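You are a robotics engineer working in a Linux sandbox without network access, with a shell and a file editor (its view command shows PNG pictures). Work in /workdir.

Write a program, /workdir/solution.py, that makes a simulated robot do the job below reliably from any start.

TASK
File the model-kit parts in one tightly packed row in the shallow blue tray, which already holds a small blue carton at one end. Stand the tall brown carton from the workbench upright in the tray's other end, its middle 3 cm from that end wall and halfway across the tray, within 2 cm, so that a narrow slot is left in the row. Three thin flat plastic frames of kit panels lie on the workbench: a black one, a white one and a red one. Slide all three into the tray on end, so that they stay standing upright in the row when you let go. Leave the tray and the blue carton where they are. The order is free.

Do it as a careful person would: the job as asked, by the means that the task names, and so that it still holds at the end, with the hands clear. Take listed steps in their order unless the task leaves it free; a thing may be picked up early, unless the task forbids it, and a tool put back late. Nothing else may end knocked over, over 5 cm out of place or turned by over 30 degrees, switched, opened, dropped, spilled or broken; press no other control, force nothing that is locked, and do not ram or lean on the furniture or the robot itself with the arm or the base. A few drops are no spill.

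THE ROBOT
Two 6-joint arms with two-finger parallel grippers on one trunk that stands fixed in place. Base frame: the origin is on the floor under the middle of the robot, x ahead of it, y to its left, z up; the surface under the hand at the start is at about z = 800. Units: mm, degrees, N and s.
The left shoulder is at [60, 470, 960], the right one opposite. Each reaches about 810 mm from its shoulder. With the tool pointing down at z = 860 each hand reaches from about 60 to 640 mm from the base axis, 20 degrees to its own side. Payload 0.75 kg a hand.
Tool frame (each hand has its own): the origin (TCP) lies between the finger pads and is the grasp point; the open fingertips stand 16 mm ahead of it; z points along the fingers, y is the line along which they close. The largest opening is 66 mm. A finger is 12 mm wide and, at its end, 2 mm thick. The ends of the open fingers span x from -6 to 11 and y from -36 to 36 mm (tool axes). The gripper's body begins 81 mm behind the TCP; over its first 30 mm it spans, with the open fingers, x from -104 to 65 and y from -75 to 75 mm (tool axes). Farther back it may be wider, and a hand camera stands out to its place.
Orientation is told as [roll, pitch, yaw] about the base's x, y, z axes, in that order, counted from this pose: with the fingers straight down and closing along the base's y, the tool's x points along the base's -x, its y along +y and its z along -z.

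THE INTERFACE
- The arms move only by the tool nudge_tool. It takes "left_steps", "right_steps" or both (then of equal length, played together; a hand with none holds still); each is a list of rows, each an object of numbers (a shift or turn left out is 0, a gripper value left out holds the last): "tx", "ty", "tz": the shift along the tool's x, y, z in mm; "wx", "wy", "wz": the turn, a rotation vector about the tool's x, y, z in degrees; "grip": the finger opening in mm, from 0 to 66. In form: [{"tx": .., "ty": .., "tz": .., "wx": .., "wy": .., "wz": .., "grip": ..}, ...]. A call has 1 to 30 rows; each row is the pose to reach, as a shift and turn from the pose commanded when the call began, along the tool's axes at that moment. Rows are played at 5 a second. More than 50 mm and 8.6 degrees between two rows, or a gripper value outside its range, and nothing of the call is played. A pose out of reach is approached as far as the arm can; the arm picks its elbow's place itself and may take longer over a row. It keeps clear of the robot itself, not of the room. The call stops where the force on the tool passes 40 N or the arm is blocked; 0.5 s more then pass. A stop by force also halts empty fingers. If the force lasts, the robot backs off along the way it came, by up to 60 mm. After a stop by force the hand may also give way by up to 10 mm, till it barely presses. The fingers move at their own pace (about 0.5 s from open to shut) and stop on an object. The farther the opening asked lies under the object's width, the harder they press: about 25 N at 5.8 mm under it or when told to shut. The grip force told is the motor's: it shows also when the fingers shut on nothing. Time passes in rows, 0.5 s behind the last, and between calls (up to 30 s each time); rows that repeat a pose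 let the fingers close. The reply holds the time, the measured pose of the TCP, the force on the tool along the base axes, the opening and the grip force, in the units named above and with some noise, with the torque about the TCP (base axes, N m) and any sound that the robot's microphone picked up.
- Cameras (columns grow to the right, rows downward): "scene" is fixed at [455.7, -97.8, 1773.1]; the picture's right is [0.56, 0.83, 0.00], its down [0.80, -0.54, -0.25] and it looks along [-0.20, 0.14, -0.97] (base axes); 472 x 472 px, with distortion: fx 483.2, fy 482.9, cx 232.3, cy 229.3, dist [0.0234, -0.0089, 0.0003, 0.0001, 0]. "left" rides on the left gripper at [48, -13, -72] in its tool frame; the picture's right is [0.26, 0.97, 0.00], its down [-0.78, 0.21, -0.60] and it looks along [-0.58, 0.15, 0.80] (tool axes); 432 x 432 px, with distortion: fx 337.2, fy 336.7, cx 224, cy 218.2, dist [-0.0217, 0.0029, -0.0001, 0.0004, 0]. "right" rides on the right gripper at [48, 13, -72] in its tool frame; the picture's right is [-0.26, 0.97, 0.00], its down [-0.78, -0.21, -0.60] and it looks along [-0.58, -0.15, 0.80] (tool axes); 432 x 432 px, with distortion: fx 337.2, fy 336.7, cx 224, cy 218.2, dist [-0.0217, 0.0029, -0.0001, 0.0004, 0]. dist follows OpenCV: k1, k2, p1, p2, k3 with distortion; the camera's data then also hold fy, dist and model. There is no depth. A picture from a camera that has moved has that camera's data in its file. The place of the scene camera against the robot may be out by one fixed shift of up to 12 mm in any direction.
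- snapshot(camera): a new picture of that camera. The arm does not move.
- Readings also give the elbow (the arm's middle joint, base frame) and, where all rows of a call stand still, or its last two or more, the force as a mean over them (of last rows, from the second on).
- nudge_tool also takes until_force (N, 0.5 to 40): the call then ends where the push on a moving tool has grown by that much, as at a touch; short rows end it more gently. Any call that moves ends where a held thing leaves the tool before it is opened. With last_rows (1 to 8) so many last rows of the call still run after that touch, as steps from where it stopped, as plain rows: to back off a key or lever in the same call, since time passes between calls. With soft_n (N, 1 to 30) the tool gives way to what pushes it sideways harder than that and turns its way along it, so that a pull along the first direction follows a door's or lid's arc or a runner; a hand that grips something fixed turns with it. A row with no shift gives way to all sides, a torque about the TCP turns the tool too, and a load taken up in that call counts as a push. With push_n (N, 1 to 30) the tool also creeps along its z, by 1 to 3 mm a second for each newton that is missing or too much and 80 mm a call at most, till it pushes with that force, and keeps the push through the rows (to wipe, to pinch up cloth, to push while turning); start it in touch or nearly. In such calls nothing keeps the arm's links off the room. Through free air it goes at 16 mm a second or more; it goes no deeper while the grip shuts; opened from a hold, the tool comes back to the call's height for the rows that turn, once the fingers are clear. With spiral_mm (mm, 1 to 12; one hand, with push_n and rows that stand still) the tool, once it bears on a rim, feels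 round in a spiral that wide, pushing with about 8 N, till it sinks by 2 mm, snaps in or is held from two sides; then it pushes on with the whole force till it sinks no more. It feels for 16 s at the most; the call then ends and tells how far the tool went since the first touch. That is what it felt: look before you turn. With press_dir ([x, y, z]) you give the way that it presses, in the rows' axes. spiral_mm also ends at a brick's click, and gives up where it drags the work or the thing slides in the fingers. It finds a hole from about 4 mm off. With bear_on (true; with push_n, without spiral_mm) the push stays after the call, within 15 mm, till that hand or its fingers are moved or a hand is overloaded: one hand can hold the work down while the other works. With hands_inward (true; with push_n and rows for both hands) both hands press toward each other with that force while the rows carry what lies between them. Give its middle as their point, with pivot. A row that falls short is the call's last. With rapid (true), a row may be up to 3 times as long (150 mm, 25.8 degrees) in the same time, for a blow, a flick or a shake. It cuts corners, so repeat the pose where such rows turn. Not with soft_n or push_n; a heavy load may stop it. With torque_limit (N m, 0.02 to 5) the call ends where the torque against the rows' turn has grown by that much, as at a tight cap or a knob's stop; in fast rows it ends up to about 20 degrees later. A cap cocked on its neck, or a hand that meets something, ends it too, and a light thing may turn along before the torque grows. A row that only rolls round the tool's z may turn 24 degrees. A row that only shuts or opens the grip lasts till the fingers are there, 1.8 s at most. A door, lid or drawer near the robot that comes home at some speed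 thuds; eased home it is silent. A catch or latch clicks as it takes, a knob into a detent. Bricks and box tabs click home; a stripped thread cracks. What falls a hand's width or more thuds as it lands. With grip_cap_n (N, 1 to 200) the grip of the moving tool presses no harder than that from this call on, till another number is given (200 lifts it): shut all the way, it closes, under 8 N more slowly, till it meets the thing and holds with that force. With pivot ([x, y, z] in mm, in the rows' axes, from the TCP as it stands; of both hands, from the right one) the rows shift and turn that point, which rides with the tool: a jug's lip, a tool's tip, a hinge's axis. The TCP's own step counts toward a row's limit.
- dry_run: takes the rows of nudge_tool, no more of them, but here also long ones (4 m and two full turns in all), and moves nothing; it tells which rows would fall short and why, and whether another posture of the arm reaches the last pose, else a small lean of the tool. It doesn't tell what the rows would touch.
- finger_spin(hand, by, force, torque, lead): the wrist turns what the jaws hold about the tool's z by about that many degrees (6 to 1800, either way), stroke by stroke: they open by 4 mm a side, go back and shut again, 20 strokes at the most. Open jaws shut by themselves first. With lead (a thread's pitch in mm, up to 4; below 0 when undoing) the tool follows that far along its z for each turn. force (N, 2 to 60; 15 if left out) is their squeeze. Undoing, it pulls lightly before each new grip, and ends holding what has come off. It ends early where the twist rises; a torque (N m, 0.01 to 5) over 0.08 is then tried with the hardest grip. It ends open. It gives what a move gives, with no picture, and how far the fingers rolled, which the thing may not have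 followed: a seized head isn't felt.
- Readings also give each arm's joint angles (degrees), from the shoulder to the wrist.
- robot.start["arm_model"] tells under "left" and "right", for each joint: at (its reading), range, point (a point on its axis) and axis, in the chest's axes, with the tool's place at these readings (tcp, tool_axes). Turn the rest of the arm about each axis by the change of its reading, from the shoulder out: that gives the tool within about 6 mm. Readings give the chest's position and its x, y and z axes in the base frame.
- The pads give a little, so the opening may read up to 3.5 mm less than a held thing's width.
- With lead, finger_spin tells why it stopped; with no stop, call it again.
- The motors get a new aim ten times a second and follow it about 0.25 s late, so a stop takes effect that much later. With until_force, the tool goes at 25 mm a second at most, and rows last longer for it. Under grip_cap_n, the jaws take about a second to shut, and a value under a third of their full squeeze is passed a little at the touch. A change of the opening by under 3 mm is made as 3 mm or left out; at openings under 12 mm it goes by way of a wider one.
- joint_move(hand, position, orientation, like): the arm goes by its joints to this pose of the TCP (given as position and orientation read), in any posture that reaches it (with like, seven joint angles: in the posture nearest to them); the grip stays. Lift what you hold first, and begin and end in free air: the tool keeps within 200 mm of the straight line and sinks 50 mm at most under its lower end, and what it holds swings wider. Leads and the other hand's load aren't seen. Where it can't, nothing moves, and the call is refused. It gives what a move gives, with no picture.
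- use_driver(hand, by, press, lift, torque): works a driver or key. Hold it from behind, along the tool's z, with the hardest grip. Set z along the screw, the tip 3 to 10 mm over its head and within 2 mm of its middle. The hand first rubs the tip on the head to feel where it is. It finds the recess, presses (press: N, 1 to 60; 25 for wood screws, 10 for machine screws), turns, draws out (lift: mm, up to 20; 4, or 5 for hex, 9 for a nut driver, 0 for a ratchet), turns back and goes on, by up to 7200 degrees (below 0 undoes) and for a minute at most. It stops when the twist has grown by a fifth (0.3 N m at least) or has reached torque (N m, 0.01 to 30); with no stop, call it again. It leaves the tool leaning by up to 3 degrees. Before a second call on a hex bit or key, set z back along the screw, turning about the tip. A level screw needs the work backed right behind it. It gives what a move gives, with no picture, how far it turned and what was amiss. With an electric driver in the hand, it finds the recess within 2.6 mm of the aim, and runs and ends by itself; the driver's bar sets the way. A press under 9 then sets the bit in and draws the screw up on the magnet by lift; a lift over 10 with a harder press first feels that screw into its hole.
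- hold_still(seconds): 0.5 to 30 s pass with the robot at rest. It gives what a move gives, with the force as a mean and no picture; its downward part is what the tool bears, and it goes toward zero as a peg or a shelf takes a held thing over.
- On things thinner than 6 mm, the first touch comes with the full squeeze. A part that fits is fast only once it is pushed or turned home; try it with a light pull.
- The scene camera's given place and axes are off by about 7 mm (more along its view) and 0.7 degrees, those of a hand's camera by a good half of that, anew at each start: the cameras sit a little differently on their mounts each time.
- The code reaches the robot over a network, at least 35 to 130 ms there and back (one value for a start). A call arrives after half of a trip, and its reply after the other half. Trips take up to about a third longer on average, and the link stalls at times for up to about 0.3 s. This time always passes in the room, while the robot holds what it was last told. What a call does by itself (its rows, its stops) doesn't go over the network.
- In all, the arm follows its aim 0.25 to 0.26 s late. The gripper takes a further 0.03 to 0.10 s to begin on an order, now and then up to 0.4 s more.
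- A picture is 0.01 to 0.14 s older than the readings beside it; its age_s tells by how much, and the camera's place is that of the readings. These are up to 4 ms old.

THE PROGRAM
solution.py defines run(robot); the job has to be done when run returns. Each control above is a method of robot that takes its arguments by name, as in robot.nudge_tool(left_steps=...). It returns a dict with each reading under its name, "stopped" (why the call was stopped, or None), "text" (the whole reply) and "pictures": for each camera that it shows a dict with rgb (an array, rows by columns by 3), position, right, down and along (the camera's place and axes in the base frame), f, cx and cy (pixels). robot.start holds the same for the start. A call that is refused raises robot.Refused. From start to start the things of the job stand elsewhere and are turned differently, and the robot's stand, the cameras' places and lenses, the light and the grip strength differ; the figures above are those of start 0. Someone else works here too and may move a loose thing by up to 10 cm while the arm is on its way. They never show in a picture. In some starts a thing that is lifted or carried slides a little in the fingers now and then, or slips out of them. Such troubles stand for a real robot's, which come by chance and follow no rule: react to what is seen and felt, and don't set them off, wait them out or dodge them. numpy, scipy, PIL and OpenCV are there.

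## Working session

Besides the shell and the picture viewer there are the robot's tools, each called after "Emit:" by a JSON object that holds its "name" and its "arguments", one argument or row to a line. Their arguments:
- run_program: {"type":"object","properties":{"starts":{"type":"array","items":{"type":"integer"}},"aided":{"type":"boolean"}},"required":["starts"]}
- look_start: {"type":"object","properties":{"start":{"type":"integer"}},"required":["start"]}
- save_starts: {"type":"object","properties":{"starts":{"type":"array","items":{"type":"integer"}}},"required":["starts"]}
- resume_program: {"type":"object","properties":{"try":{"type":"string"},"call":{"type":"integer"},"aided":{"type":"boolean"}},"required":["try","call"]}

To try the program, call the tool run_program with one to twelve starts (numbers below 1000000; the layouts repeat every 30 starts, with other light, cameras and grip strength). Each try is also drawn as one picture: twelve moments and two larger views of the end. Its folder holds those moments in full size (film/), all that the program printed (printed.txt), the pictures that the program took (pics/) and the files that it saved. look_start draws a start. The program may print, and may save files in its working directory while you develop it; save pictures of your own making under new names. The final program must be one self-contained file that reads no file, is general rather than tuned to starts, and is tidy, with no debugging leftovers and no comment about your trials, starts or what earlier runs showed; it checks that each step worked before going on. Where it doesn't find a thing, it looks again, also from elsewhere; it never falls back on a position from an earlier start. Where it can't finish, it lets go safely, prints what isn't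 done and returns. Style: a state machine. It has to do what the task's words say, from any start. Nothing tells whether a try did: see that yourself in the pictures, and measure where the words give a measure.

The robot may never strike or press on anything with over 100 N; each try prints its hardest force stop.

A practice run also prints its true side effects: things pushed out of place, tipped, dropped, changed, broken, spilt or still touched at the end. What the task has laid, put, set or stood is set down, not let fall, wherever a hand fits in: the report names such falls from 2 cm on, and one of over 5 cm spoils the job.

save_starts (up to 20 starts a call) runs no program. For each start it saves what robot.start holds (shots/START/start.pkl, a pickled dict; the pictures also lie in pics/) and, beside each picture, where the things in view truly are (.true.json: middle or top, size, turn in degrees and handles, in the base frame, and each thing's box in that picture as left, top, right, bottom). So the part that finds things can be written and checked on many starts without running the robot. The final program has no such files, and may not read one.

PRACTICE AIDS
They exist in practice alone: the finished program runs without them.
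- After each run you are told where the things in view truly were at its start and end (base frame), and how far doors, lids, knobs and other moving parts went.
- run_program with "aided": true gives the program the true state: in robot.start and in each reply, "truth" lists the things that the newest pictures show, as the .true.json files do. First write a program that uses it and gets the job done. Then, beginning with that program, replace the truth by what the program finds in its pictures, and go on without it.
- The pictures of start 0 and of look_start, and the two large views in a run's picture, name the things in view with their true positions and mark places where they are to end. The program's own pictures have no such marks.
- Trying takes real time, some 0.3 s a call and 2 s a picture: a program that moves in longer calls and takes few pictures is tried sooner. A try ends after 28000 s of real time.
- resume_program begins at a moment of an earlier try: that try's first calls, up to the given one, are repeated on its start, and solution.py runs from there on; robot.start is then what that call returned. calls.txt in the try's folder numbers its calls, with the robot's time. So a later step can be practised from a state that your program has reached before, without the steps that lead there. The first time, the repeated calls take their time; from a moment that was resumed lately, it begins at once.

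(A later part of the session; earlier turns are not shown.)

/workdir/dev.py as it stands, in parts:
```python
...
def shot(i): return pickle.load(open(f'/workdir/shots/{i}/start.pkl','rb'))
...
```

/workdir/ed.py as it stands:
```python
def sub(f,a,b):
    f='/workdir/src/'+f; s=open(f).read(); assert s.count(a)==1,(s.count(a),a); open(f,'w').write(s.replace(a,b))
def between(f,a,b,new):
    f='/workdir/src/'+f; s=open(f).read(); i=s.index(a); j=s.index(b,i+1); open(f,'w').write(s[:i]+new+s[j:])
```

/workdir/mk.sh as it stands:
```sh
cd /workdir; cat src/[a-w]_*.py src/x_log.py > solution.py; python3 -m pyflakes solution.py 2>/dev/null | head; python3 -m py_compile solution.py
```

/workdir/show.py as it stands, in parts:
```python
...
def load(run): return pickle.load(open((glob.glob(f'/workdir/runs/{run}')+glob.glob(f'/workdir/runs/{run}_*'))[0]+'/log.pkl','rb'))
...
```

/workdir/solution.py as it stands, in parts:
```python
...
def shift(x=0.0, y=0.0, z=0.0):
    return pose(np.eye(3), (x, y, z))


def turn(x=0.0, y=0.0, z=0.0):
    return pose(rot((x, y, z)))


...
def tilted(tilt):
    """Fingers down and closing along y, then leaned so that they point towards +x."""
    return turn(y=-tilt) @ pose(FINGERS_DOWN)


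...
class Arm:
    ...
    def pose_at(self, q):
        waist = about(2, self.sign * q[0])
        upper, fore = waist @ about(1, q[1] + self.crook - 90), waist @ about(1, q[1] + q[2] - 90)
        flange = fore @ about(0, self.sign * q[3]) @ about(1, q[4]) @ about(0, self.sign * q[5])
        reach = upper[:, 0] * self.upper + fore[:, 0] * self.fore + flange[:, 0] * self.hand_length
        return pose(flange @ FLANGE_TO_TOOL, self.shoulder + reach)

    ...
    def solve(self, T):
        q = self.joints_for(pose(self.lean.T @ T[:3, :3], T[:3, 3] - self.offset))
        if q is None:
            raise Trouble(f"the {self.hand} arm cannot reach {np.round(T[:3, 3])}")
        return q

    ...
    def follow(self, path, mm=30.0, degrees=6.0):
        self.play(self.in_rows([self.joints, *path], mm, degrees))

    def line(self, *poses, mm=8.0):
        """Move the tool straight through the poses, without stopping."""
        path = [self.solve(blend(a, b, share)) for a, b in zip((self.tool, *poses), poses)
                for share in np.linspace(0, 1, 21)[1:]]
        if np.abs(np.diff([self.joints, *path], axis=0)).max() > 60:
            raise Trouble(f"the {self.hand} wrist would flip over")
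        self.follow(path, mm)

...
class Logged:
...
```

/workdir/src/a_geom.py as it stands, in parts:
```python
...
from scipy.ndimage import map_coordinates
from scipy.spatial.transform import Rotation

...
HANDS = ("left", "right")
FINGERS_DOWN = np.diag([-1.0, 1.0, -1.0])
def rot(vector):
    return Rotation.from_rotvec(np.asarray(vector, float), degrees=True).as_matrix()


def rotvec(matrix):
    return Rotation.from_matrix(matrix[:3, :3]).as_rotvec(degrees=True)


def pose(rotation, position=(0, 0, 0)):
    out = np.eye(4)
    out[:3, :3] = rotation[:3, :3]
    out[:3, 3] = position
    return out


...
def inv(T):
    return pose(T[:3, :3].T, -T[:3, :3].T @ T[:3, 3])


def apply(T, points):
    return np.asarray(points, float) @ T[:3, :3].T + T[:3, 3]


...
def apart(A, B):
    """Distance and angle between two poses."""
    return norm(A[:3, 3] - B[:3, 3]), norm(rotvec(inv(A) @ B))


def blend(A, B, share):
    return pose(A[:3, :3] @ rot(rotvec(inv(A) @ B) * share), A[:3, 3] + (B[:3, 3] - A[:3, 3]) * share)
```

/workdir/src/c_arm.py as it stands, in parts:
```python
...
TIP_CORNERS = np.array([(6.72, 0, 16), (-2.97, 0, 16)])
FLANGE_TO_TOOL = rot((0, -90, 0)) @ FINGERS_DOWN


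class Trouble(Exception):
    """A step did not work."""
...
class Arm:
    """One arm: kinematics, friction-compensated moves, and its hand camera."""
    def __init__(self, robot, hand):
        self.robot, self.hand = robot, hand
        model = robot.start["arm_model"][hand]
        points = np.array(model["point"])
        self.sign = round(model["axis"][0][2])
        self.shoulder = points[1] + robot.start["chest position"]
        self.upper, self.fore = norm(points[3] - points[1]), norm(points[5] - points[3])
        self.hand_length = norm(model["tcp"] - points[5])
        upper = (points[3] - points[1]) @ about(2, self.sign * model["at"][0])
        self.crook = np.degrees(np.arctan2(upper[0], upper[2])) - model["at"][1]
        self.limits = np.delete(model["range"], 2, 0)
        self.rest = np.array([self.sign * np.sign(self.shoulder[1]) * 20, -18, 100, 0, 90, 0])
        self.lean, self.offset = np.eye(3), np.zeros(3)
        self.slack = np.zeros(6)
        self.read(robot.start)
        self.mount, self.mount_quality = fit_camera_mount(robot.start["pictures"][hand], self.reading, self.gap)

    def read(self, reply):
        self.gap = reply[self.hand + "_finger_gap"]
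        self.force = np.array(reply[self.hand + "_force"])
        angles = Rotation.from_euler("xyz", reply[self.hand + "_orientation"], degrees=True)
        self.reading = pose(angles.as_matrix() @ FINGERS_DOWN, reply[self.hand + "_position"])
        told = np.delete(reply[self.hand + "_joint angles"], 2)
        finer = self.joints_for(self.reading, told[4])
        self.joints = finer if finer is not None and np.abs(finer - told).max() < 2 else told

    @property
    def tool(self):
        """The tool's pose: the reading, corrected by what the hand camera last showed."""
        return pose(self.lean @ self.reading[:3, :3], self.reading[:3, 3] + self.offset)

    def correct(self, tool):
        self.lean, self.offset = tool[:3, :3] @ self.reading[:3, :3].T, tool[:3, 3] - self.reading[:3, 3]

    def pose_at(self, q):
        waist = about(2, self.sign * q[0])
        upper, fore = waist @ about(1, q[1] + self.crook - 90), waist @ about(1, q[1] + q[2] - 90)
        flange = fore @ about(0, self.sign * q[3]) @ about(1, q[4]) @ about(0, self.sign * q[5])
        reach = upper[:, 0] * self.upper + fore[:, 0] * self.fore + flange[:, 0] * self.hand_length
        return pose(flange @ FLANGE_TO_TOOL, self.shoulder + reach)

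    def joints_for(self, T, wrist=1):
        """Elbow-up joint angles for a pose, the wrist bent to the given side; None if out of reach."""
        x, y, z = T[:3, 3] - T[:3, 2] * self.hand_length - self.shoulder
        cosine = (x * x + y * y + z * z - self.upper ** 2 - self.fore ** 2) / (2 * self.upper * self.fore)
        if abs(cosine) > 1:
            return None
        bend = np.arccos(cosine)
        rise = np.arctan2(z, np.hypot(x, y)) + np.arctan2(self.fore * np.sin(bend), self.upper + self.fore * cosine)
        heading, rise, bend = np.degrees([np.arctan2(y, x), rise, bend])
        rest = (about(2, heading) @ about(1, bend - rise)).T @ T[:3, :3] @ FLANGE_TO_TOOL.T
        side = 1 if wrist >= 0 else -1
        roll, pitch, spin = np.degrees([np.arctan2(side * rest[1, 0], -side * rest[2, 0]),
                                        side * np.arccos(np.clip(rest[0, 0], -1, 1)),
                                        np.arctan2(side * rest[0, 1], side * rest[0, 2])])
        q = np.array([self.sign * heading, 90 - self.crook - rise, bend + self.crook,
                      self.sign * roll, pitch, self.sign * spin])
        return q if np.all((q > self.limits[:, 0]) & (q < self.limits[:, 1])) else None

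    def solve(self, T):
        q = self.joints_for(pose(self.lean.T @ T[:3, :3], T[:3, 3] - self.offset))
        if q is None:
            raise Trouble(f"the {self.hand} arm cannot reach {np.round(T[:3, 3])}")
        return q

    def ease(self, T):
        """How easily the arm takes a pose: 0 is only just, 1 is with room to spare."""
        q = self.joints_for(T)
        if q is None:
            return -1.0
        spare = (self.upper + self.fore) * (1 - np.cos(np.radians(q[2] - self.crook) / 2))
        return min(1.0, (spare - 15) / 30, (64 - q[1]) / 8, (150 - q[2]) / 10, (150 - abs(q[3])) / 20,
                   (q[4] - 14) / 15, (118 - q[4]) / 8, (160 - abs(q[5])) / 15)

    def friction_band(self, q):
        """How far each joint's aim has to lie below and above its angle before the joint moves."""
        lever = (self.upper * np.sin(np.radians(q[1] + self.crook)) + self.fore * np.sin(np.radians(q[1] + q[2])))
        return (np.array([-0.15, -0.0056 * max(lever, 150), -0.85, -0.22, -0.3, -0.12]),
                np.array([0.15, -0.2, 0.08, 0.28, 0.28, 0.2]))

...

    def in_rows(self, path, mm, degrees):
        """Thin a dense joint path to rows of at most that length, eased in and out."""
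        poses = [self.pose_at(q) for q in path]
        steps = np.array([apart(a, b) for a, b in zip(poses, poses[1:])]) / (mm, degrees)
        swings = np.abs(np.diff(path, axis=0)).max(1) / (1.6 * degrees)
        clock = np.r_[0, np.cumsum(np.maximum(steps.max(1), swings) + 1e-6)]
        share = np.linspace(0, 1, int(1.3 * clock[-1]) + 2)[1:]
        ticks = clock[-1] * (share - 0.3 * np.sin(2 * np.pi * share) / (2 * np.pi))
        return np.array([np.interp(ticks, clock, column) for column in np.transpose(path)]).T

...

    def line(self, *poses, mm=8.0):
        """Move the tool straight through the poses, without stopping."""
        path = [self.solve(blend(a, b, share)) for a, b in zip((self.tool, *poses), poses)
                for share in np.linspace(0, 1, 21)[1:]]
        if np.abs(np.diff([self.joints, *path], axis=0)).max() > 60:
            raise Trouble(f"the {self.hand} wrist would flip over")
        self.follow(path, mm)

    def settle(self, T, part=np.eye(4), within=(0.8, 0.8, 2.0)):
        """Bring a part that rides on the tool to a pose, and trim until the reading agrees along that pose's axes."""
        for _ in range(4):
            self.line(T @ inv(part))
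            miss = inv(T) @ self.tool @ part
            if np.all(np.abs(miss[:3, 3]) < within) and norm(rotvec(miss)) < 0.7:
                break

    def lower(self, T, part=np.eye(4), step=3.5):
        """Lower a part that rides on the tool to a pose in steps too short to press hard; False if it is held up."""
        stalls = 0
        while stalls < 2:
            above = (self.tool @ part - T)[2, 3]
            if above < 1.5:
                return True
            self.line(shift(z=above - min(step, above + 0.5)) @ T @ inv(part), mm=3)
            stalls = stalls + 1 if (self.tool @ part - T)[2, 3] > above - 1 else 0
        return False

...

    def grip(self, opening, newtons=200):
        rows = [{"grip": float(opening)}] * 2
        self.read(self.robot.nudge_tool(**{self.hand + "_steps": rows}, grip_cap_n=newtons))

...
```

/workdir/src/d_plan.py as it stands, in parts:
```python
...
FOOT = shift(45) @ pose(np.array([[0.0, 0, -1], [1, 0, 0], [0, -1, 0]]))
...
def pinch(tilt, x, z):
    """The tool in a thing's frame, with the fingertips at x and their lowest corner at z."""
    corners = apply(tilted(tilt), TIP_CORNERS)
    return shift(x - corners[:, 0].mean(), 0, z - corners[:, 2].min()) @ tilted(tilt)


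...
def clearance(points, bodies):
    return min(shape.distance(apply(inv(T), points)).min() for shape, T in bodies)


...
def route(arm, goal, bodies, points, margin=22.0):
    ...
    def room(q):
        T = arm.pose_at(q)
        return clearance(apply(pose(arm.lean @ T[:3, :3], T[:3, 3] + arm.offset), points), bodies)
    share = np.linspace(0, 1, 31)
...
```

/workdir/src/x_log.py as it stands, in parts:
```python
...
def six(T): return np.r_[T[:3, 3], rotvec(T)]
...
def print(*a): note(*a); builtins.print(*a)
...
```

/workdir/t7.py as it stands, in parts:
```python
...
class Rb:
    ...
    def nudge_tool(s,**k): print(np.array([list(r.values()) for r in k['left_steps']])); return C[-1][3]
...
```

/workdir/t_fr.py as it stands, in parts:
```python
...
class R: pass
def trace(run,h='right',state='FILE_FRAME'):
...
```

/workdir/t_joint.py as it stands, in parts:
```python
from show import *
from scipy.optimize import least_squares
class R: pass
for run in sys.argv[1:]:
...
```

View /workdir/m1.png

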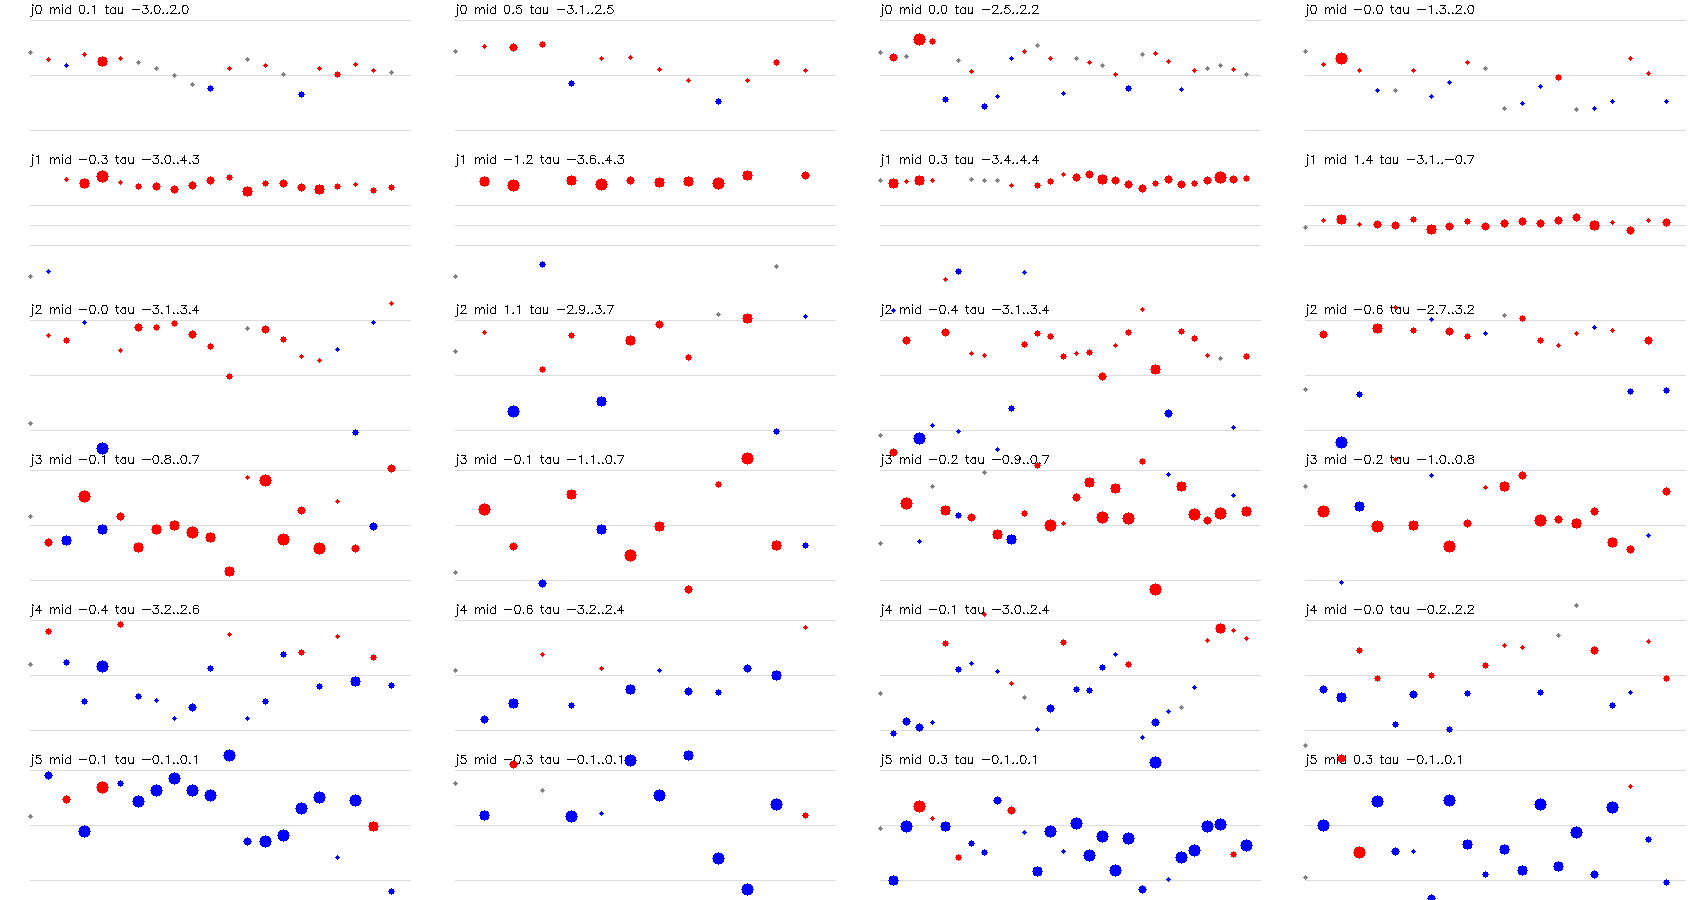

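```bash
cd /workdir && export OMP_NUM_THREADS=1 && python3 - <<'E'
from t_fr import *
np.set_printoptions(precision=2,suppress=True,linewidth=200)
D=trace('012_start1')[1][3:-2]
for i in range(1,len(D)): print('dq',D[i,0]-D[i-1,0],' s',D[i,1]-D[i,0],' tau',D[i,2])
L=load('012_start1')
for e in L:
    if e[0]=='call' and e[1]=='nudge_tool' and 205<e[4]<209: print(e[3]['text'][:900]); break
E
```

```text
dq [ 0.04 -0.17  0.13  0.61  0.27 -0.57]  s [ 0.24 -1.47  0.36 -0.26 -0.01  0.35]  tau [-3.    1.72 -3.12  0.54 -3.25 -0.08]
dq [-0.03  0.18  0.34 -0.89 -0.3   0.74]  s [ 0.19  0.84  0.31 -0.24 -0.28  0.13]  tau [-0.44 -2.44 -2.02  0.74  0.02  0.05]
dq [ 0.1   0.95 -0.12  1.01 -0.26 -1.32]  s [ 0.29  0.75  0.48  0.16 -0.64 -0.16]  tau [-0.43 -3.   -2.26  0.63  0.1  -0.05]
dq [ 0.92  1.04 -2.03 -0.85 -1.05  1.47]  s [ 0.22  0.92 -0.67 -0.14 -0.32  0.25]  tau [ 1.76 -0.66  3.14 -0.72  2.56  0.  ]
dq [ 0.25  0.16  0.04  0.71  0.29 -0.36]  s [ 0.25  0.77  0.22 -0.02  0.06  0.28]  tau [-0.29 -2.63 -2.16  0.5  -0.47 -0.11]
dq [ 0.03  0.4   0.65  0.97 -0.32 -1.27]  s [ 0.21  0.65  0.43 -0.3  -0.59  0.11]  tau [-0.12 -2.28 -2.11  0.68 -0.18  0.03]
dq [-0.    0.51  0.47  0.76 -0.24 -1.35]  s [ 0.16  0.67  0.43 -0.14 -0.63  0.21]  tau [-0.5  -2.92 -2.43  0.62 -0.04 -0.09]
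dq [-0.    0.67  0.3   0.89 -0.16 -1.24]  s [ 0.1   0.6   0.46 -0.1  -0.8   0.33]  tau [ 0.22 -2.49 -2.11  0.56  0.14 -0.07]
dq [ 0.02  0.53  0.51  1.07 -0.53 -1.26]  s [ 0.02  0.69  0.36 -0.17 -0.69  0.21]  tau [-0.27 -2.7  -2.11  0.56  0.13 -0.06]
dq [-0.44  0.5   0.34  0.91 -0.49 -1.29]  s [-0.03  0.81  0.26 -0.21 -0.34  0.16]  tau [ 0.44 -3.04 -2.51  0.71 -0.13 -0.07]
dq [ 0.17  0.26  0.33  0.78  0.19 -1.07]  s [ 0.16  0.89 -0.01 -0.52 -0.03  0.54]  tau [-0.27 -3.03 -2.49  0.67 -0.26 -0.06]
dq [ 0.    0.84  0.01  0.23 -0.09 -0.73]  s [ 0.24  0.54  0.42  0.33 -0.8  -0.25]  tau [ 0.29 -2.02 -0.54  0.08  0.79 -0.08]
dq [ 0.12  0.46  0.57  1.45 -0.5  -1.44]  s [ 0.18  0.73  0.41  0.3  -0.64 -0.25]  tau [-1.11 -2.95 -2.35  0.57 -0.03 -0.07]
dq [ 0.02  0.61  0.28  1.33 -0.41 -1.17]  s [ 0.11  0.73  0.32 -0.23 -0.22 -0.19]  tau [-0.02 -2.14 -1.17  0.42  0.51  0.04]
dq [-0.4   0.66  0.24  0.52  0.4  -1.33]  s [-0.08  0.64  0.17  0.03 -0.2   0.05]  tau [ 1.12 -2.61 -0.63  0.14  0.74 -0.07]
dq [ 0.09  0.77  0.05  1.3  -0.41 -1.42]  s [ 0.16  0.58  0.13 -0.31 -0.5   0.15]  tau [ 0.63 -1.56  1.07 -0.19  1.44  0.05]
dq [ 0.29  0.32 -0.06  0.08  0.06 -0.14]  s [ 0.1   0.65  0.23  0.11 -0.05 -0.4 ]  tau [ 0.32 -1.97 -0.34  0.01  0.44 -0.05]
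dq [ 0.2   0.09 -0.37  0.73 -0.79 -1.17]  s [ 0.19  0.72 -0.52 -0.31 -0.46  0.12]  tau [ 2.02 -0.52  3.38 -0.84  2.41  0.08]
dq [ 0.13  0.31 -0.05 -0.7   0.35  0.79]  s [ 0.14  0.57  0.47 -0.11 -0.24 -0.11]  tau [-0.03 -2.31 -0.87  0.35  0.22  0.02]
dq [-0.02  0.32  0.17  0.54 -0.4  -0.49]  s [ 0.12  0.64  0.65  0.41 -0.49 -0.71]  tau [-0.57 -2.99 -2.    0.49  0.32 -0.09]
time: 282.2
left_position: [331.6, 567.3, 1106.4]
left_orientation: [0.0, -7.2, 20.3]
left_force: [13.5, 2.9, 6.9]
left_torque: [0.23, -0.32, 0.06]
left_finger_gap: 65.7
left_finger_force: 0.1
left_joint angles: [-19.7, -17.6, 0.0, 99.8, -0.1, 90.6, 0.6]
left_elbow: [28.1, 458.9, 1264.0]
right_position: [455.4, -12.5, 960.3]
right_orientation: [-1.4, 60.7, -94.0]
right_force: [2.2, 2.0, 4.0]
right_torque: [-0.01, 0.09, 0.1]
right_finger_gap: 54.5
right_finger_force: 9.0
right_joint angles: [36.1, 31.7, 0.0, 83.2, 72.6, 45.6, 83.4]
right_elbow: [227.8, -347.0, 1183.9]
right joints allow a turn about the tool's z of: [90.0, -260.0]
chest position: [0.3, 0.0, 959.9]
chest axes: [[1.0, 0.0, 0.0], [0.0, 1.0, 0.0], [0.0, 0.0, 1.0]]
```

```bash
cd /workdir && export OMP_NUM_THREADS=1 && python3 - <<'E'
from t_fr import *
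np.set_printoptions(precision=2,suppress=True,linewidth=200)
L=load('012_start1'); r=R(); r.start=L[0][3]; a=Arm(r,'right'); C=a.reading; P=C; h='right'
for e in L:
    if e[0]=='call' and e[1]=='nudge_tool' and h+'_steps' in e[2]:
        P=a.reading; a.read(e[3]); w=e[2][h+'_steps'][-1]; D=pose(rot([w.get(k,0) for k in ('wx','wy','wz')]),[w.get(k,0) for k in ('tx','ty','tz')])
        C=C@D
        if 203<e[4]<226: print(e[4],len(e[2][h+'_steps']),'row',six(D),'moved',six(inv(P)@a.reading),'lag',six(inv(a.reading)@C)[3:],e[3]['right_joint angles'][4:])
    elif e[0]=='call' and 203<e[4]<226 and e[1]=='hold_still': P=a.reading; a.read(e[3]); print('   hold',six(inv(P)@a.reading))
E
```

```text
   hold [ 0.   -0.31  0.21  0.2   0.    0.  ]
206 3 row [-7.16  1.22  2.32 -0.6  -0.32 -0.19] moved [-5.71 -0.41  2.72 -0.17  0.    0.1 ] lag [ 0.02 -0.96  0.53] [72.6, 45.6, 83.4]
207 3 row [-6.08  0.25  2.88 -0.02 -0.02  0.12] moved [-6.09 -0.3   3.05  0.06 -0.1  -0.14] lag [-0.06 -0.88  0.79] [73.3, 45.5, 82.1]
   hold [0. 0. 0. 0. 0. 0.]
210 3 row [-5.78  0.95  2.95 -0.12  0.01  0.19] moved [-6.   -0.04  3.61  0.11  0.    0.05] lag [-0.3  -0.87  0.93] [74.2, 45.3, 80.9]
211 3 row [-6.54  1.03  3.12 -0.2  -0.04  0.07] moved [-6.01  0.49  3.18 -0.25  0.    0.2 ] lag [-0.25 -0.91  0.79] [75.3, 44.8, 79.6]
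212 3 row [-6.8   3.98  0.51 -0.34  0.03  0.11] moved [-6.47  4.53  0.22 -0.66  0.    0.15] lag [ 0.07 -0.89  0.75] [76.2, 44.4, 78.3]
213 3 row [-0.97 -4.84  3.73  0.9   0.16 -0.27] moved [-2.17 -2.85  2.51  0.45  0.2  -0.2 ] lag [ 0.52 -0.92  0.68] [77.0, 44.5, 77.2]
   hold [-0.92  0.02  0.4   0.03  0.    0.1 ]
216 3 row [-5.42  1.25  3.12 -0.58 -0.05 -0.15] moved [-6.37  0.09  3.56  0.17 -0.4  -0.09] lag [-0.26 -0.57  0.52] [77.2, 44.4, 76.5]
217 3 row [-6.69 -0.74  3.81 -0.06  0.08  0.37] moved [-4.82 -0.55  3.28 -0.24  0.21  0.24] lag [-0.09 -0.7   0.65] [78.7, 43.9, 75.1]
218 3 row [-5.19 -0.01  2.6   0.11  0.03  0.03] moved [-4.79  0.86  3.09 -0.3   0.21  0.39] lag [ 0.32 -0.88  0.3 ] [80.0, 43.5, 73.8]
219 3 row [-5.44  3.37 -0.61 -0.01  0.23  0.21] moved [-7.39  1.2   0.88  0.26 -0.11 -0.14] lag [ 0.04 -0.55  0.66] [80.4, 43.9, 72.7]
220 3 row [-4.34 -0.08  5.02 -0.34 -0.07 -0.29] moved [-4.74  0.94  3.98 -0.29  0.2   0.04] lag [-0.01 -0.82  0.32] [81.7, 43.5, 71.3]
221 2 row [-1.51 -3.72  3.07  0.74  0.21 -0.14] moved [-1.45 -2.59  3.03  0.39 -0.1  -0.05] lag [ 0.34 -0.5   0.24] [81.8, 43.6, 71.0]
   hold [-0.05 -0.2   0.13  0.1  -0.    0.  ]
224 2 row [ 6.52  5.53  1.73 -1.3   0.41 -1.22] moved [ 3.13  2.92  1.19 -0.94  0.39 -0.93] lag [-0.11 -0.48 -0.07] [82.5, 42.7, 69.9]
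225 2 row [-8.17 -6.57  1.52  1.14 -0.84  0.89] moved [-3.3  -2.93  2.07  0.7  -0.5   0.39] lag [ 0.32 -0.82  0.44] [82.0, 43.1, 70.6]
```

```bash
cd /workdir && cat > src/exp6.py <<'E'
def run(robot):
    robot=Logged(robot); a=Arm(robot,'right'); out=[]
    T=lambda z: shift(440,-60,z)@turn(z=-90)@tilted(-60)
    a.follow([a.solve(T(1120))]); a.line(T(1090))
    q0=a.joints.copy(); cmd=q0+a.slack
    def send(new,n,tag):
        nonlocal cmd
        rows=[dict(zip(("tx", "ty", "tz", "wx", "wy", "wz"), map(float,six(inv(a.pose_at(cmd))@a.pose_at(cmd+(new-cmd)*(k+1)/n))))) for k in range(n)]
        a.read(robot.nudge_tool(right_steps=rows)); q=a.joints; cmd=new; a.read(robot.hold_still(seconds=0.5)); out.append((tag,cmd,q,a.joints))
    d=lambda z: a.solve(T(z))-a.solve(T(1090))
    c0=cmd
    for tag,step,n in (('s5n3',5,3),('s5n1',5,1),('s10n2',10,2),('s10n8',10,8)):
        for z in np.arange(1090-step,1009,-step): send(c0+d(z),n,tag)
        send(c0+d(1120),8,'up'); send(c0+d(1090),4,'dn')
    for j in range(6):
        w=(.1,.5,.25,.2,.2,.15)[j]
        for s in [1]*7+[-1]*9+[1]*9: send(cmd+np.eye(6)[j]*s*w,1,f'j{j}')
    pickle.dump(out,open('fr.pkl','wb'))
E
sh mk.sh; cat src/exp6.py >> solution.py
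```

```text
(no output)
```

Emit:
{"name": "run_program", "arguments": {
  "starts": [1,9],
  "aided": true
}}

```text
start 1: the program ran to its end; ended at 407 s after 415 calls; force stops 0; side effects: none; picture: runs/013_start1/film.png
truly, at the start (base frame, mm): box of model ballast middle [528.0, 209.0, 845.0], turned 0.0 degrees; parts tray top [450.0, 0.0, 804.0], turned -90.0 degrees; sprue of kit panels middle [320.0, -224.0, 801.0], turned 13.0 degrees; helping-hands stand middle [700.0, 86.0, 851.0], turned -92.0 degrees; sprue of kit panels middle [359.0, 147.0, 801.0], turned 8.0 degrees; sprue of kit panels middle [354.0, 378.0, 801.0], turned 172.0 degrees; box of model diodes middle [450.0, -30.0, 839.0], turned -90.0 degrees; parts tray middle [450.0, 0.0, 812.0], turned -90.0 degrees; notched model roof middle [620.0, 350.0, 810.0], turned -84.0 degrees; small craft mat middle [604.0, -72.0, 803.0], turned -90.0 degrees; model entrance steps middle [580.0, 510.0, 806.0], turned -86.0 degrees; magnifier middle [619.0, 84.0, 856.0], turned to -0.2 degrees (shut -5.0, open 95.0); green circuit board middle [675.0, 452.0, 801.0], turned -98.0 degrees; magnifier wing nut middle [676.0, 80.0, 886.0], turned to 0.0 degrees (shut -180.0, open 90.0); clip wing nut middle [697.0, 37.0, 895.0], turned to 0.0 degrees (shut -180.0, open 90.0); clip arm middle [714.0, 26.0, 921.0], turned to -0.0 degrees (shut -60.0, open 60.0)
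truly, at the end (base frame, mm): box of model ballast middle [528.0, 209.0, 845.0], turned 0.0 degrees; parts tray top [450.0, 0.0, 804.0], turned -90.0 degrees; sprue of kit panels middle [320.0, -224.0, 801.0], turned 13.0 degrees; helping-hands stand middle [700.0, 86.0, 851.0], turned -92.0 degrees; sprue of kit panels middle [359.0, 147.0, 801.0], turned 8.0 degrees; sprue of kit panels middle [354.0, 378.0, 801.0], turned 172.0 degrees; box of model diodes middle [450.0, -30.0, 839.0], turned -90.0 degrees; parts tray middle [450.0, 0.0, 812.0], turned -90.0 degrees; small craft mat middle [604.0, -72.0, 803.0], turned -90.0 degrees; magnifier middle [619.0, 84.0, 856.0], turned to -0.2 degrees (shut -5.0, open 95.0); notched model roof middle [620.0, 350.0, 810.0], turned -84.0 degrees; clip arm middle [714.0, 26.0, 921.0], turned to -0.0 degrees (shut -60.0, open 60.0); model entrance steps middle [580.0, 510.0, 806.0], turned -86.0 degrees; wired light strip middle [726.0, 18.0, 947.0], turned -97.0 degrees; yellow strip lead middle [715.0, -101.0, 881.0]; blue strip lead middle [704.0, -39.0, 846.0]
truly, parts that move: magnifier turns from -5 (shut) to 95 (open) degrees: -0.2 at the start, -0.2 to -0.2 on the way, -0.2 at the end; magnifier wing nut turns from -180 (shut) to 90 (open) degrees: 0 at the start, 0 to 0 on the way, 0 at the end; clip wing nut turns from -180 (shut) to 90 (open) degrees: 0 at the start, 0 to 0 on the way, 0 at the end; clip arm turns from -60 (shut) to 60 (open) degrees: -0 at the start, -0 to -0 on the way, -0 at the end; crocodile clip turns from 0 (shut) to 26 (open) degrees: -0.1 at the start, -0.1 to -0.1 on the way, -0.1 at the end

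start 9: the program ran to its end; ended at 406 s after 415 calls; force stops 0; side effects: none; picture: runs/013_start9/film.png
truly, at the start (base frame, mm): box of model ballast middle [459.0, 51.0, 845.0], turned 0.0 degrees; parts tray top [450.0, -100.0, 804.0], turned -90.0 degrees; sprue of kit panels middle [443.0, -300.0, 801.0], turned -132.0 degrees; helping-hands stand middle [700.0, -14.0, 851.0], turned -92.0 degrees; sprue of kit panels middle [357.0, 48.0, 801.0], turned 15.0 degrees; sprue of kit panels middle [400.0, 194.0, 801.0], turned 143.0 degrees; cotton rag middle [403.0, 778.0, 801.0], its own corners [[296.0, 875.0, 801.0], [304.0, 677.0, 801.0], [503.0, 685.0, 801.0], [495.0, 882.0, 801.0]], 100% lying open; wire spool middle [592.0, 730.0, 815.0], turned -90.0 degrees; wire spool middle [580.0, 666.0, 815.0], turned 10.0 degrees; wire spool middle [621.0, 801.0, 815.0], turned -40.0 degrees; box of model diodes middle [450.0, -130.0, 839.0], turned -90.0 degrees; parts tray middle [450.0, -100.0, 812.0], turned -90.0 degrees; soldering iron cord middle [701.0, 630.0, 805.0]; small craft mat middle [604.0, -172.0, 803.0], turned -90.0 degrees; magnifier middle [619.0, -16.0, 856.0], turned to -0.2 degrees (shut -5.0, open 95.0); fume fan switch middle [811.0, 720.0, 817.0], turned to -12.0 degrees (shut -12.0, open 12.0)
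truly, at the end (base frame, mm): box of model ballast middle [459.0, 51.0, 845.0], turned 0.0 degrees; parts tray top [450.0, -100.0, 804.0], turned -90.0 degrees; sprue of kit panels middle [443.0, -300.0, 801.0], turned -132.0 degrees; helping-hands stand middle [700.0, -14.0, 851.0], turned -92.0 degrees; sprue of kit panels middle [357.0, 48.0, 801.0], turned 15.0 degrees; sprue of kit panels middle [400.0, 194.0, 801.0], turned 143.0 degrees; cotton rag middle [403.0, 778.0, 801.0], its own corners [[296.0, 875.0, 801.0], [304.0, 677.0, 801.0], [503.0, 685.0, 801.0], [495.0, 882.0, 801.0]], 100% lying open; box of model diodes middle [450.0, -130.0, 839.0], turned -90.0 degrees; wire spool middle [592.0, 730.0, 815.0], turned -90.0 degrees; wire spool middle [580.0, 666.0, 815.0], turned 10.0 degrees; parts tray middle [450.0, -100.0, 812.0], turned -90.0 degrees; wire spool middle [621.0, 801.0, 815.0], turned -40.0 degrees; magnifier middle [619.0, -16.0, 856.0], turned to -0.2 degrees (shut -5.0, open 95.0); magnifier wing nut middle [675.0, -20.0, 886.0], turned to 0.0 degrees (shut -180.0, open 90.0); clip wing nut middle [697.0, -63.0, 895.0], turned to 0.0 degrees (shut -180.0, open 90.0); clip arm middle [714.0, -74.0, 921.0], turned to -0.0 degrees (shut -60.0, open 60.0)
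truly, parts that move: magnifier turns from -5 (shut) to 95 (open) degrees: -0.2 at the start, -0.2 to -0.2 on the way, -0.2 at the end; fume fan switch turns from -12 (shut) to 12 (open) degrees: -12 at the start, -12 to -12 on the way, -12 at the end; magnifier wing nut turns from -180 (shut) to 90 (open) degrees: 0 at the start, 0 to 0 on the way, 0 at the end; clip arm turns from -60 (shut) to 60 (open) degrees: -0 at the start, -0 to -0 on the way, -0 at the end; clip wing nut turns from -180 (shut) to 90 (open) degrees: 0 at the start, 0 to 0 on the way, 0 at the end
```

```bash
cd /workdir && export OMP_NUM_THREADS=1 && sh mk.sh && python3 - <<'E'
from t_fr import *
im=np.full((800,1500,3),255,np.uint8)
for c,s in enumerate((1,9)):
    O=pickle.load(open(f'runs/013_start{s}/fr.pkl','rb')); r=R(); r.start=shot(s); a=Arm(r,'right')
    part=inv(pinch(30,-34,-1.3))@FOOT
    for tag in ('s5n3','s5n1','s10n2','s10n8'):
        E=np.array([(a.pose_at(q2)@part-a.pose_at(cmd)@part)[:3,3] for t,cmd,q,q2 in O if t==tag]); print(s,tag,'y',E[:,1],'sd',E.std(0))
    A=[o for o in O if o[0][0]!='j']
    for j in range(6):
        for i,(t,cmd,q,q2) in enumerate(A):
            if t[0]=='s': cv2.circle(im,(20+i*6+c*380,int(60+130*j-100*((cmd-q2)[j]-(A[0][1]-A[0][3])[j]))),2,(0,0,255),-1)
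        for g in (-.5,0,.5): cv2.line(im,(0,int(60+130*j-g*100)),(1500,int(60+130*j-g*100)),(220,220,220))
        B=[o for o in O if o[0]==f'j{j}']; S=np.array([(o[1]-o[3])[j] for o in B]); S-=(S.max()+S.min())/2
        cv2.polylines(im,[np.int32([(800+c*350+i*12,60+130*j-(30 if j==1 else 100)*v) for i,v in enumerate(S)])],False,(255,0,0))
cv2.imwrite('m1.png',im)
E
```

```text
1 s5n3 y [-2.5 -2.3 -2.3 -2.3 -2.4 -1.9 -2.1 -2.2 -2.2 -2.1 -1.9 -2.3 -1.8 -1.8 -1.7 -1. ] sd [0.2 0.3 0.4]
1 s5n1 y [-1.  -0.7 -0.9 -0.8 -1.1 -1.  -1.1 -1.  -1.3 -2.  -2.2 -2.3 -2.3 -2.  -2.3 -1.9] sd [0.5 0.6 5.1]
1 s10n2 y [-2.  -1.9 -1.6 -1.6 -1.5 -1.2 -1.4 -1.3] sd [0.2 0.2 5.7]
1 s10n8 y [-1.4 -1.4 -1.2 -1.2 -1.6 -1.5 -1.3 -1.4] sd [0.4 0.1 5. ]
9 s5n3 y [-2.3 -2.1 -2.  -2.2 -1.6 -1.2 -0.9 -1.4 -1.5 -1.2 -1.7 -1.5 -1.2 -1.3 -1.2 -0.7] sd [0.4 0.5 0.4]
9 s5n1 y [-0.8 -0.6 -0.5 -0.6 -0.9 -0.9 -0.7 -1.  -1.  -0.6 -1.  -1.  -1.1 -0.8 -1.  -0.8] sd [0.3 0.2 4.2]
9 s10n2 y [-0.6 -0.8 -0.7 -0.5 -0.2 -0.5 -0.7 -0.5] sd [0.4 0.2 4.8]
9 s10n8 y [-1.  -1.3 -1.6 -1.  -1.2 -1.  -1.  -0.4] sd [0.5 0.3 5. ]
```

View /workdir/m1.png

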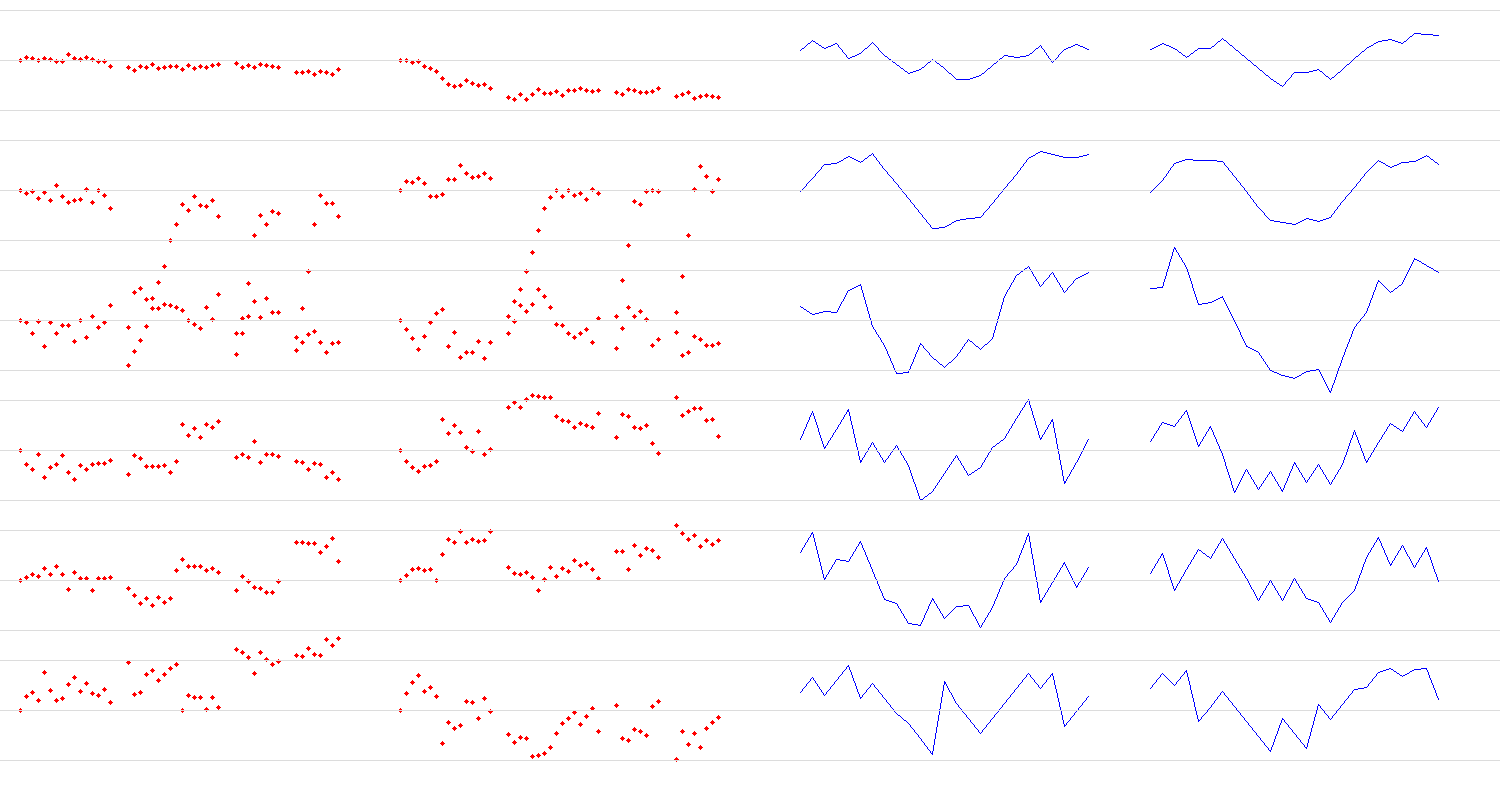

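```bash
cd /workdir && export OMP_NUM_THREADS=1
python3 - <<'E'
from ed import *
sub('a_geom.py','from scipy.spatial','from scipy.optimize import least_squares\nfrom scipy.spatial')
sub('a_geom.py','def blend(','''def change(A, B):
    """The shift and the turn, along the base axes, that lead from one pose to another."""
    return np.r_[B[:3, 3] - A[:3, 3], rotvec(B @ inv(A))]


def blend(''')
import re
s=open('src/a_geom.py').read().replace('def change(A, B)','def difference(A, B)'); open('src/a_geom.py','w').write(s)
sub('c_arm.py','''FLANGE_TO_TOOL = rot((0, -90, 0)) @ FINGERS_DOWN
''','''FLANGE_TO_TOOL = rot((0, -90, 0)) @ FINGERS_DOWN
# Spread of an arm's errors: six joint offsets, the turn of its camera, and the shift of the surveyed bench.
ERROR_SPREAD = np.array([2, 1.5, 2, 4, 3, 3, 0.4, 0.4, 0.4, 4, 4, 1])
''')
sub('c_arm.py','''        self.slack = np.zeros(6)
        self.read(robot.start)
''','''        self.slack, self.errors = np.zeros(6), np.zeros(len(ERROR_SPREAD))
        self.read(robot.start)
        self.sightings = [(self.joints, self.reading, (6, 6, 4, 3, 3, 3))]
''')
between('c_arm.py','    @property\n    def tool','    def pose_at','''    @property
    def tool(self):
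        return self.tool_at(self.joints)

    def tool_at(self, q):
        """The tool's true pose: as the known errors make it, corrected by what the hand camera last showed."""
        T = self.expected(q, self.errors)
        return pose(self.lean @ T[:3, :3], T[:3, 3] + self.offset)

    def expected(self, q, errors):
        return shift(*errors[9:]) @ self.pose_at(q + errors[:6]) @ turn(*errors[6:9])

    def correct(self, tool=None):
        """Take the tool to be at this pose; with none, drop the correction."""
        T = self.expected(self.joints, self.errors)
        miss = difference(T, T if tool is None else tool)
        self.lean, self.offset = rot(miss[3:]), miss[:3]

    def calibrate(self, spread):
        """Fit the arm's errors to the corrected pose and to all those before it."""
        tool = self.tool
        self.sightings.append((self.joints, tool, spread))

        def misses(errors):
            return np.hstack([errors / ERROR_SPREAD,
                              *(difference(self.expected(q, errors), T) / spread for q, T, spread in self.sightings)])
        self.errors = least_squares(misses, self.errors, loss="soft_l1", f_scale=1.5, max_nfev=12).x
        self.correct(tool)

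''')
between('c_arm.py','    def solve','    def ease','''    def solve(self, T):
        q = self.joints_for(pose(self.lean.T @ T[:3, :3] @ rot(-self.errors[6:9]),
                                 T[:3, 3] - self.offset - self.errors[9:]))
        if q is None:
            raise Trouble(f"the {self.hand} arm cannot reach {np.round(T[:3, 3])}")
        return q - self.errors[:6]

''')
between('c_arm.py','        return (np.array([-0.15','    def in_rows','''        return (np.array([-0.13, -0.0053 * max(lever, 150), -0.75, -0.2, -0.23, -0.12]),
                np.array([0.13, -0.2, 0.05, 0.22, 0.22, 0.18]))

    def send(self, aims):
        """Command a list of joint aims; the first is the present command."""
        poses = [self.pose_at(aims[0])]
        for aim in map(self.pose_at, aims[1:]):
            parts = int(np.divide(apart(poses[-1], aim), (48, 8.4)).max()) + 1
            poses += [blend(poses[-1], aim, (part + 1) / parts) for part in range(parts)]
        rows = [dict(zip(("tx", "ty", "tz", "wx", "wy", "wz"), map(float, (*change[:3, 3], *rotvec(change)))))
                for change in inv(poses[0]) @ poses[1:]]
        reply = self.robot.nudge_tool(**{self.hand + "_steps": rows})
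        self.read(reply)
        if reply["stopped"] or "out of reach" in reply["text"]:
            self.slack = np.clip(0, *self.friction_band(self.joints))
            raise Trouble(f"the {self.hand} arm stopped short: {reply['stopped'] or 'out of reach'}")
        self.slack = aims[-1] - self.joints

    def play(self, path, stride=18, most_lag=np.inf):
        """Follow a list of joint angles, leading each joint by its friction. False if the tool is held up."""
        aims, run = [self.joints + self.slack], np.zeros(6)
        for before, q in zip([self.joints, *path], path):
            run = np.where(run * (q - before) >= 0, run, 0) + q - before
            lead, wanted = aims[-1] - before, np.choose(run > 0, self.friction_band(q))
            aims.append(q + np.where(np.abs(run) < 0.08, lead, wanted))
        for first in range(0, len(path), stride):
            self.send(aims[first:first + stride + 1])
            lag = (self.reading - self.pose_at(path[:first + stride][-1]))[2, 3]
            if lag > most_lag:
                return False
        if lag < 3 or np.abs(run).max() > 10:       # joints that ran freely are at the edges of their bands
            self.slack += (wanted - self.slack) * np.interp(np.abs(run), (0.08, 0.3, 3), (0, 0.5, 1))
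        return True

    def relax(self):
        """Take the push off the joints."""
        self.send([self.joints + self.slack, self.joints + np.mean(self.friction_band(self.joints), 0)])

''')
between('c_arm.py','    def line','    def settle','''    def straight(self, *poses):
        path = [self.solve(blend(a, b, share)) for a, b in zip((self.tool, *poses), poses)
                for share in np.linspace(0, 1, 21)[1:]]
        if np.abs(np.diff([self.joints, *path], axis=0)).max() > 60:
            raise Trouble(f"the {self.hand} wrist would flip over")
        return path

    def line(self, *poses, mm=8.0):
        """Move the tool straight through the poses, without stopping."""
        self.follow(self.straight(*poses), mm)

''')
between('c_arm.py','    def lower','    def grip','''    def lower(self, depth, aside=(0, 0)):
        """Lower the tool in steps too short to press hard. False if something holds it up."""
        return self.play(self.in_rows([self.joints, *self.straight(shift(*aside, -depth) @ self.tool)], 2, 2), 2, 4.5)

    def touch_down(self, most):
        if self.lower(most + 5):
            raise Trouble(f"the {self.hand} hand felt nothing under it")
        self.relax()

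''')
sub('d_plan.py','''        T = arm.pose_at(q)
        return clearance(apply(pose(arm.lean @ T[:3, :3], T[:3, 3] + arm.offset), points), bodies)''','''        return clearance(apply(arm.tool_at(q), points), bodies)''')
E
cat > t_cal.py <<'E'
from show import *
class R: pass
ALL={}
for run in sys.argv[1:]:
    L=load(run); r=R(); r.start=L[0][3]; arms={h:Arm(r,h) for h in HANDS}; st=None; n={h:0 for h in HANDS}
    err=[e for e in L if e[0]=='state'][-1][3]['scene_error']
    for e in L:
        if e[0]=='state':
            st=e[1]
            for h,a in zip(HANDS,e[3]['arms']): arms[h].mount=a['mount']
        if e[0]=='call' and 'left_position' in e[3]:
            for a in arms.values(): a.read(e[3])
        if e[0]=='call' and e[1]=='snapshot': cam=e[2]['camera']
        if e[0]=='fit' and cam!='scene' and e[10]>0.7 and np.max(e[6])>=10:
            a=arms[cam]; a.correct(); T=e[5]@inv(e[9])@e[2]@inv(a.mount)
            if st=='INSPECT': T=shift(*-err)@T
            G=shift(*-err)@e[5] if st=='INSPECT' else e[5]
            d=difference(G,a.tool@inv(T)@G); ALL.setdefault((cam,st,min(n[cam],1),e[3]),[]).append(d)
            if st!='FILE_FRAME': a.correct(T); t=time.time(); a.calibrate((2,2,1.5,.4,.4,.6)); n[cam]+=1
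for k,v in sorted(ALL.items()): print(k,len(v),'mean',np.mean(v,0),'sd',np.std(v,0),'max',np.abs(v).max(0))
print(time.time()-t)
E
python3 t_cal.py 012_start{0,1,2,3,4,9}
```

```text
('left', 'GRASP', 0, 'BROWN') 5 mean [ 4.8  2.2 -2.8  0.4  0.9  0.9] sd [6.1 5.5 4.6 1.  2.4 2. ] max [11.5  8.  11.5  2.1  3.7  3.6]
('left', 'GRASP', 0, 'FRAME') 1 mean [-5.9  1.4  3.7 -0.9  4.6  0.3] sd [0. 0. 0. 0. 0. 0.] max [5.9 1.4 3.7 0.9 4.6 0.3]
('left', 'GRASP', 1, 'BROWN') 4 mean [ 0.7  0.8 -0.9  0.   0.3 -0. ] sd [1.7 1.4 2.  0.1 0.4 0.4] max [2.6 3.  4.  0.2 1.  0.6]
('left', 'GRASP', 1, 'FRAME') 14 mean [-0.7  0.9  0.9  0.3 -0.  -0.4] sd [1.6 2.5 1.1 0.2 0.6 0.3] max [2.8 5.8 3.6 0.7 1.2 0.9]
('right', 'FILE_FRAME', 1, 'TRAY') 22 mean [-0.1  0.4  2.7  2.  -0.3 -0.4] sd [1.8 2.  6.  3.4 2.3 1.1] max [ 4.   5.1 19.1  9.7  6.2  3.9]
('right', 'GRASP', 1, 'FRAME') 30 mean [0.5 0.2 0.7 0.  0.1 0. ] sd [1.7 2.5 1.  0.3 0.4 0.3] max [6.7 6.8 4.3 1.  1.3 0.7]
('right', 'GRASP', 1, 'TRAY') 9 mean [ 0.1 -0.3 -0.2 -0.  -0.   0.1] sd [0.2 0.8 0.4 0.1 0.1 0.4] max [0.4 1.8 1.1 0.2 0.2 0.8]
('right', 'INSPECT', 0, 'TRAY') 6 mean [ 1.8 -3.3 -5.3 -0.9 -1.1  1.5] sd [5.7 4.6 6.  1.3 2.1 2.7] max [11.6 12.4 17.3  3.4  4.4  4.7]
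0.0532376766204834
```

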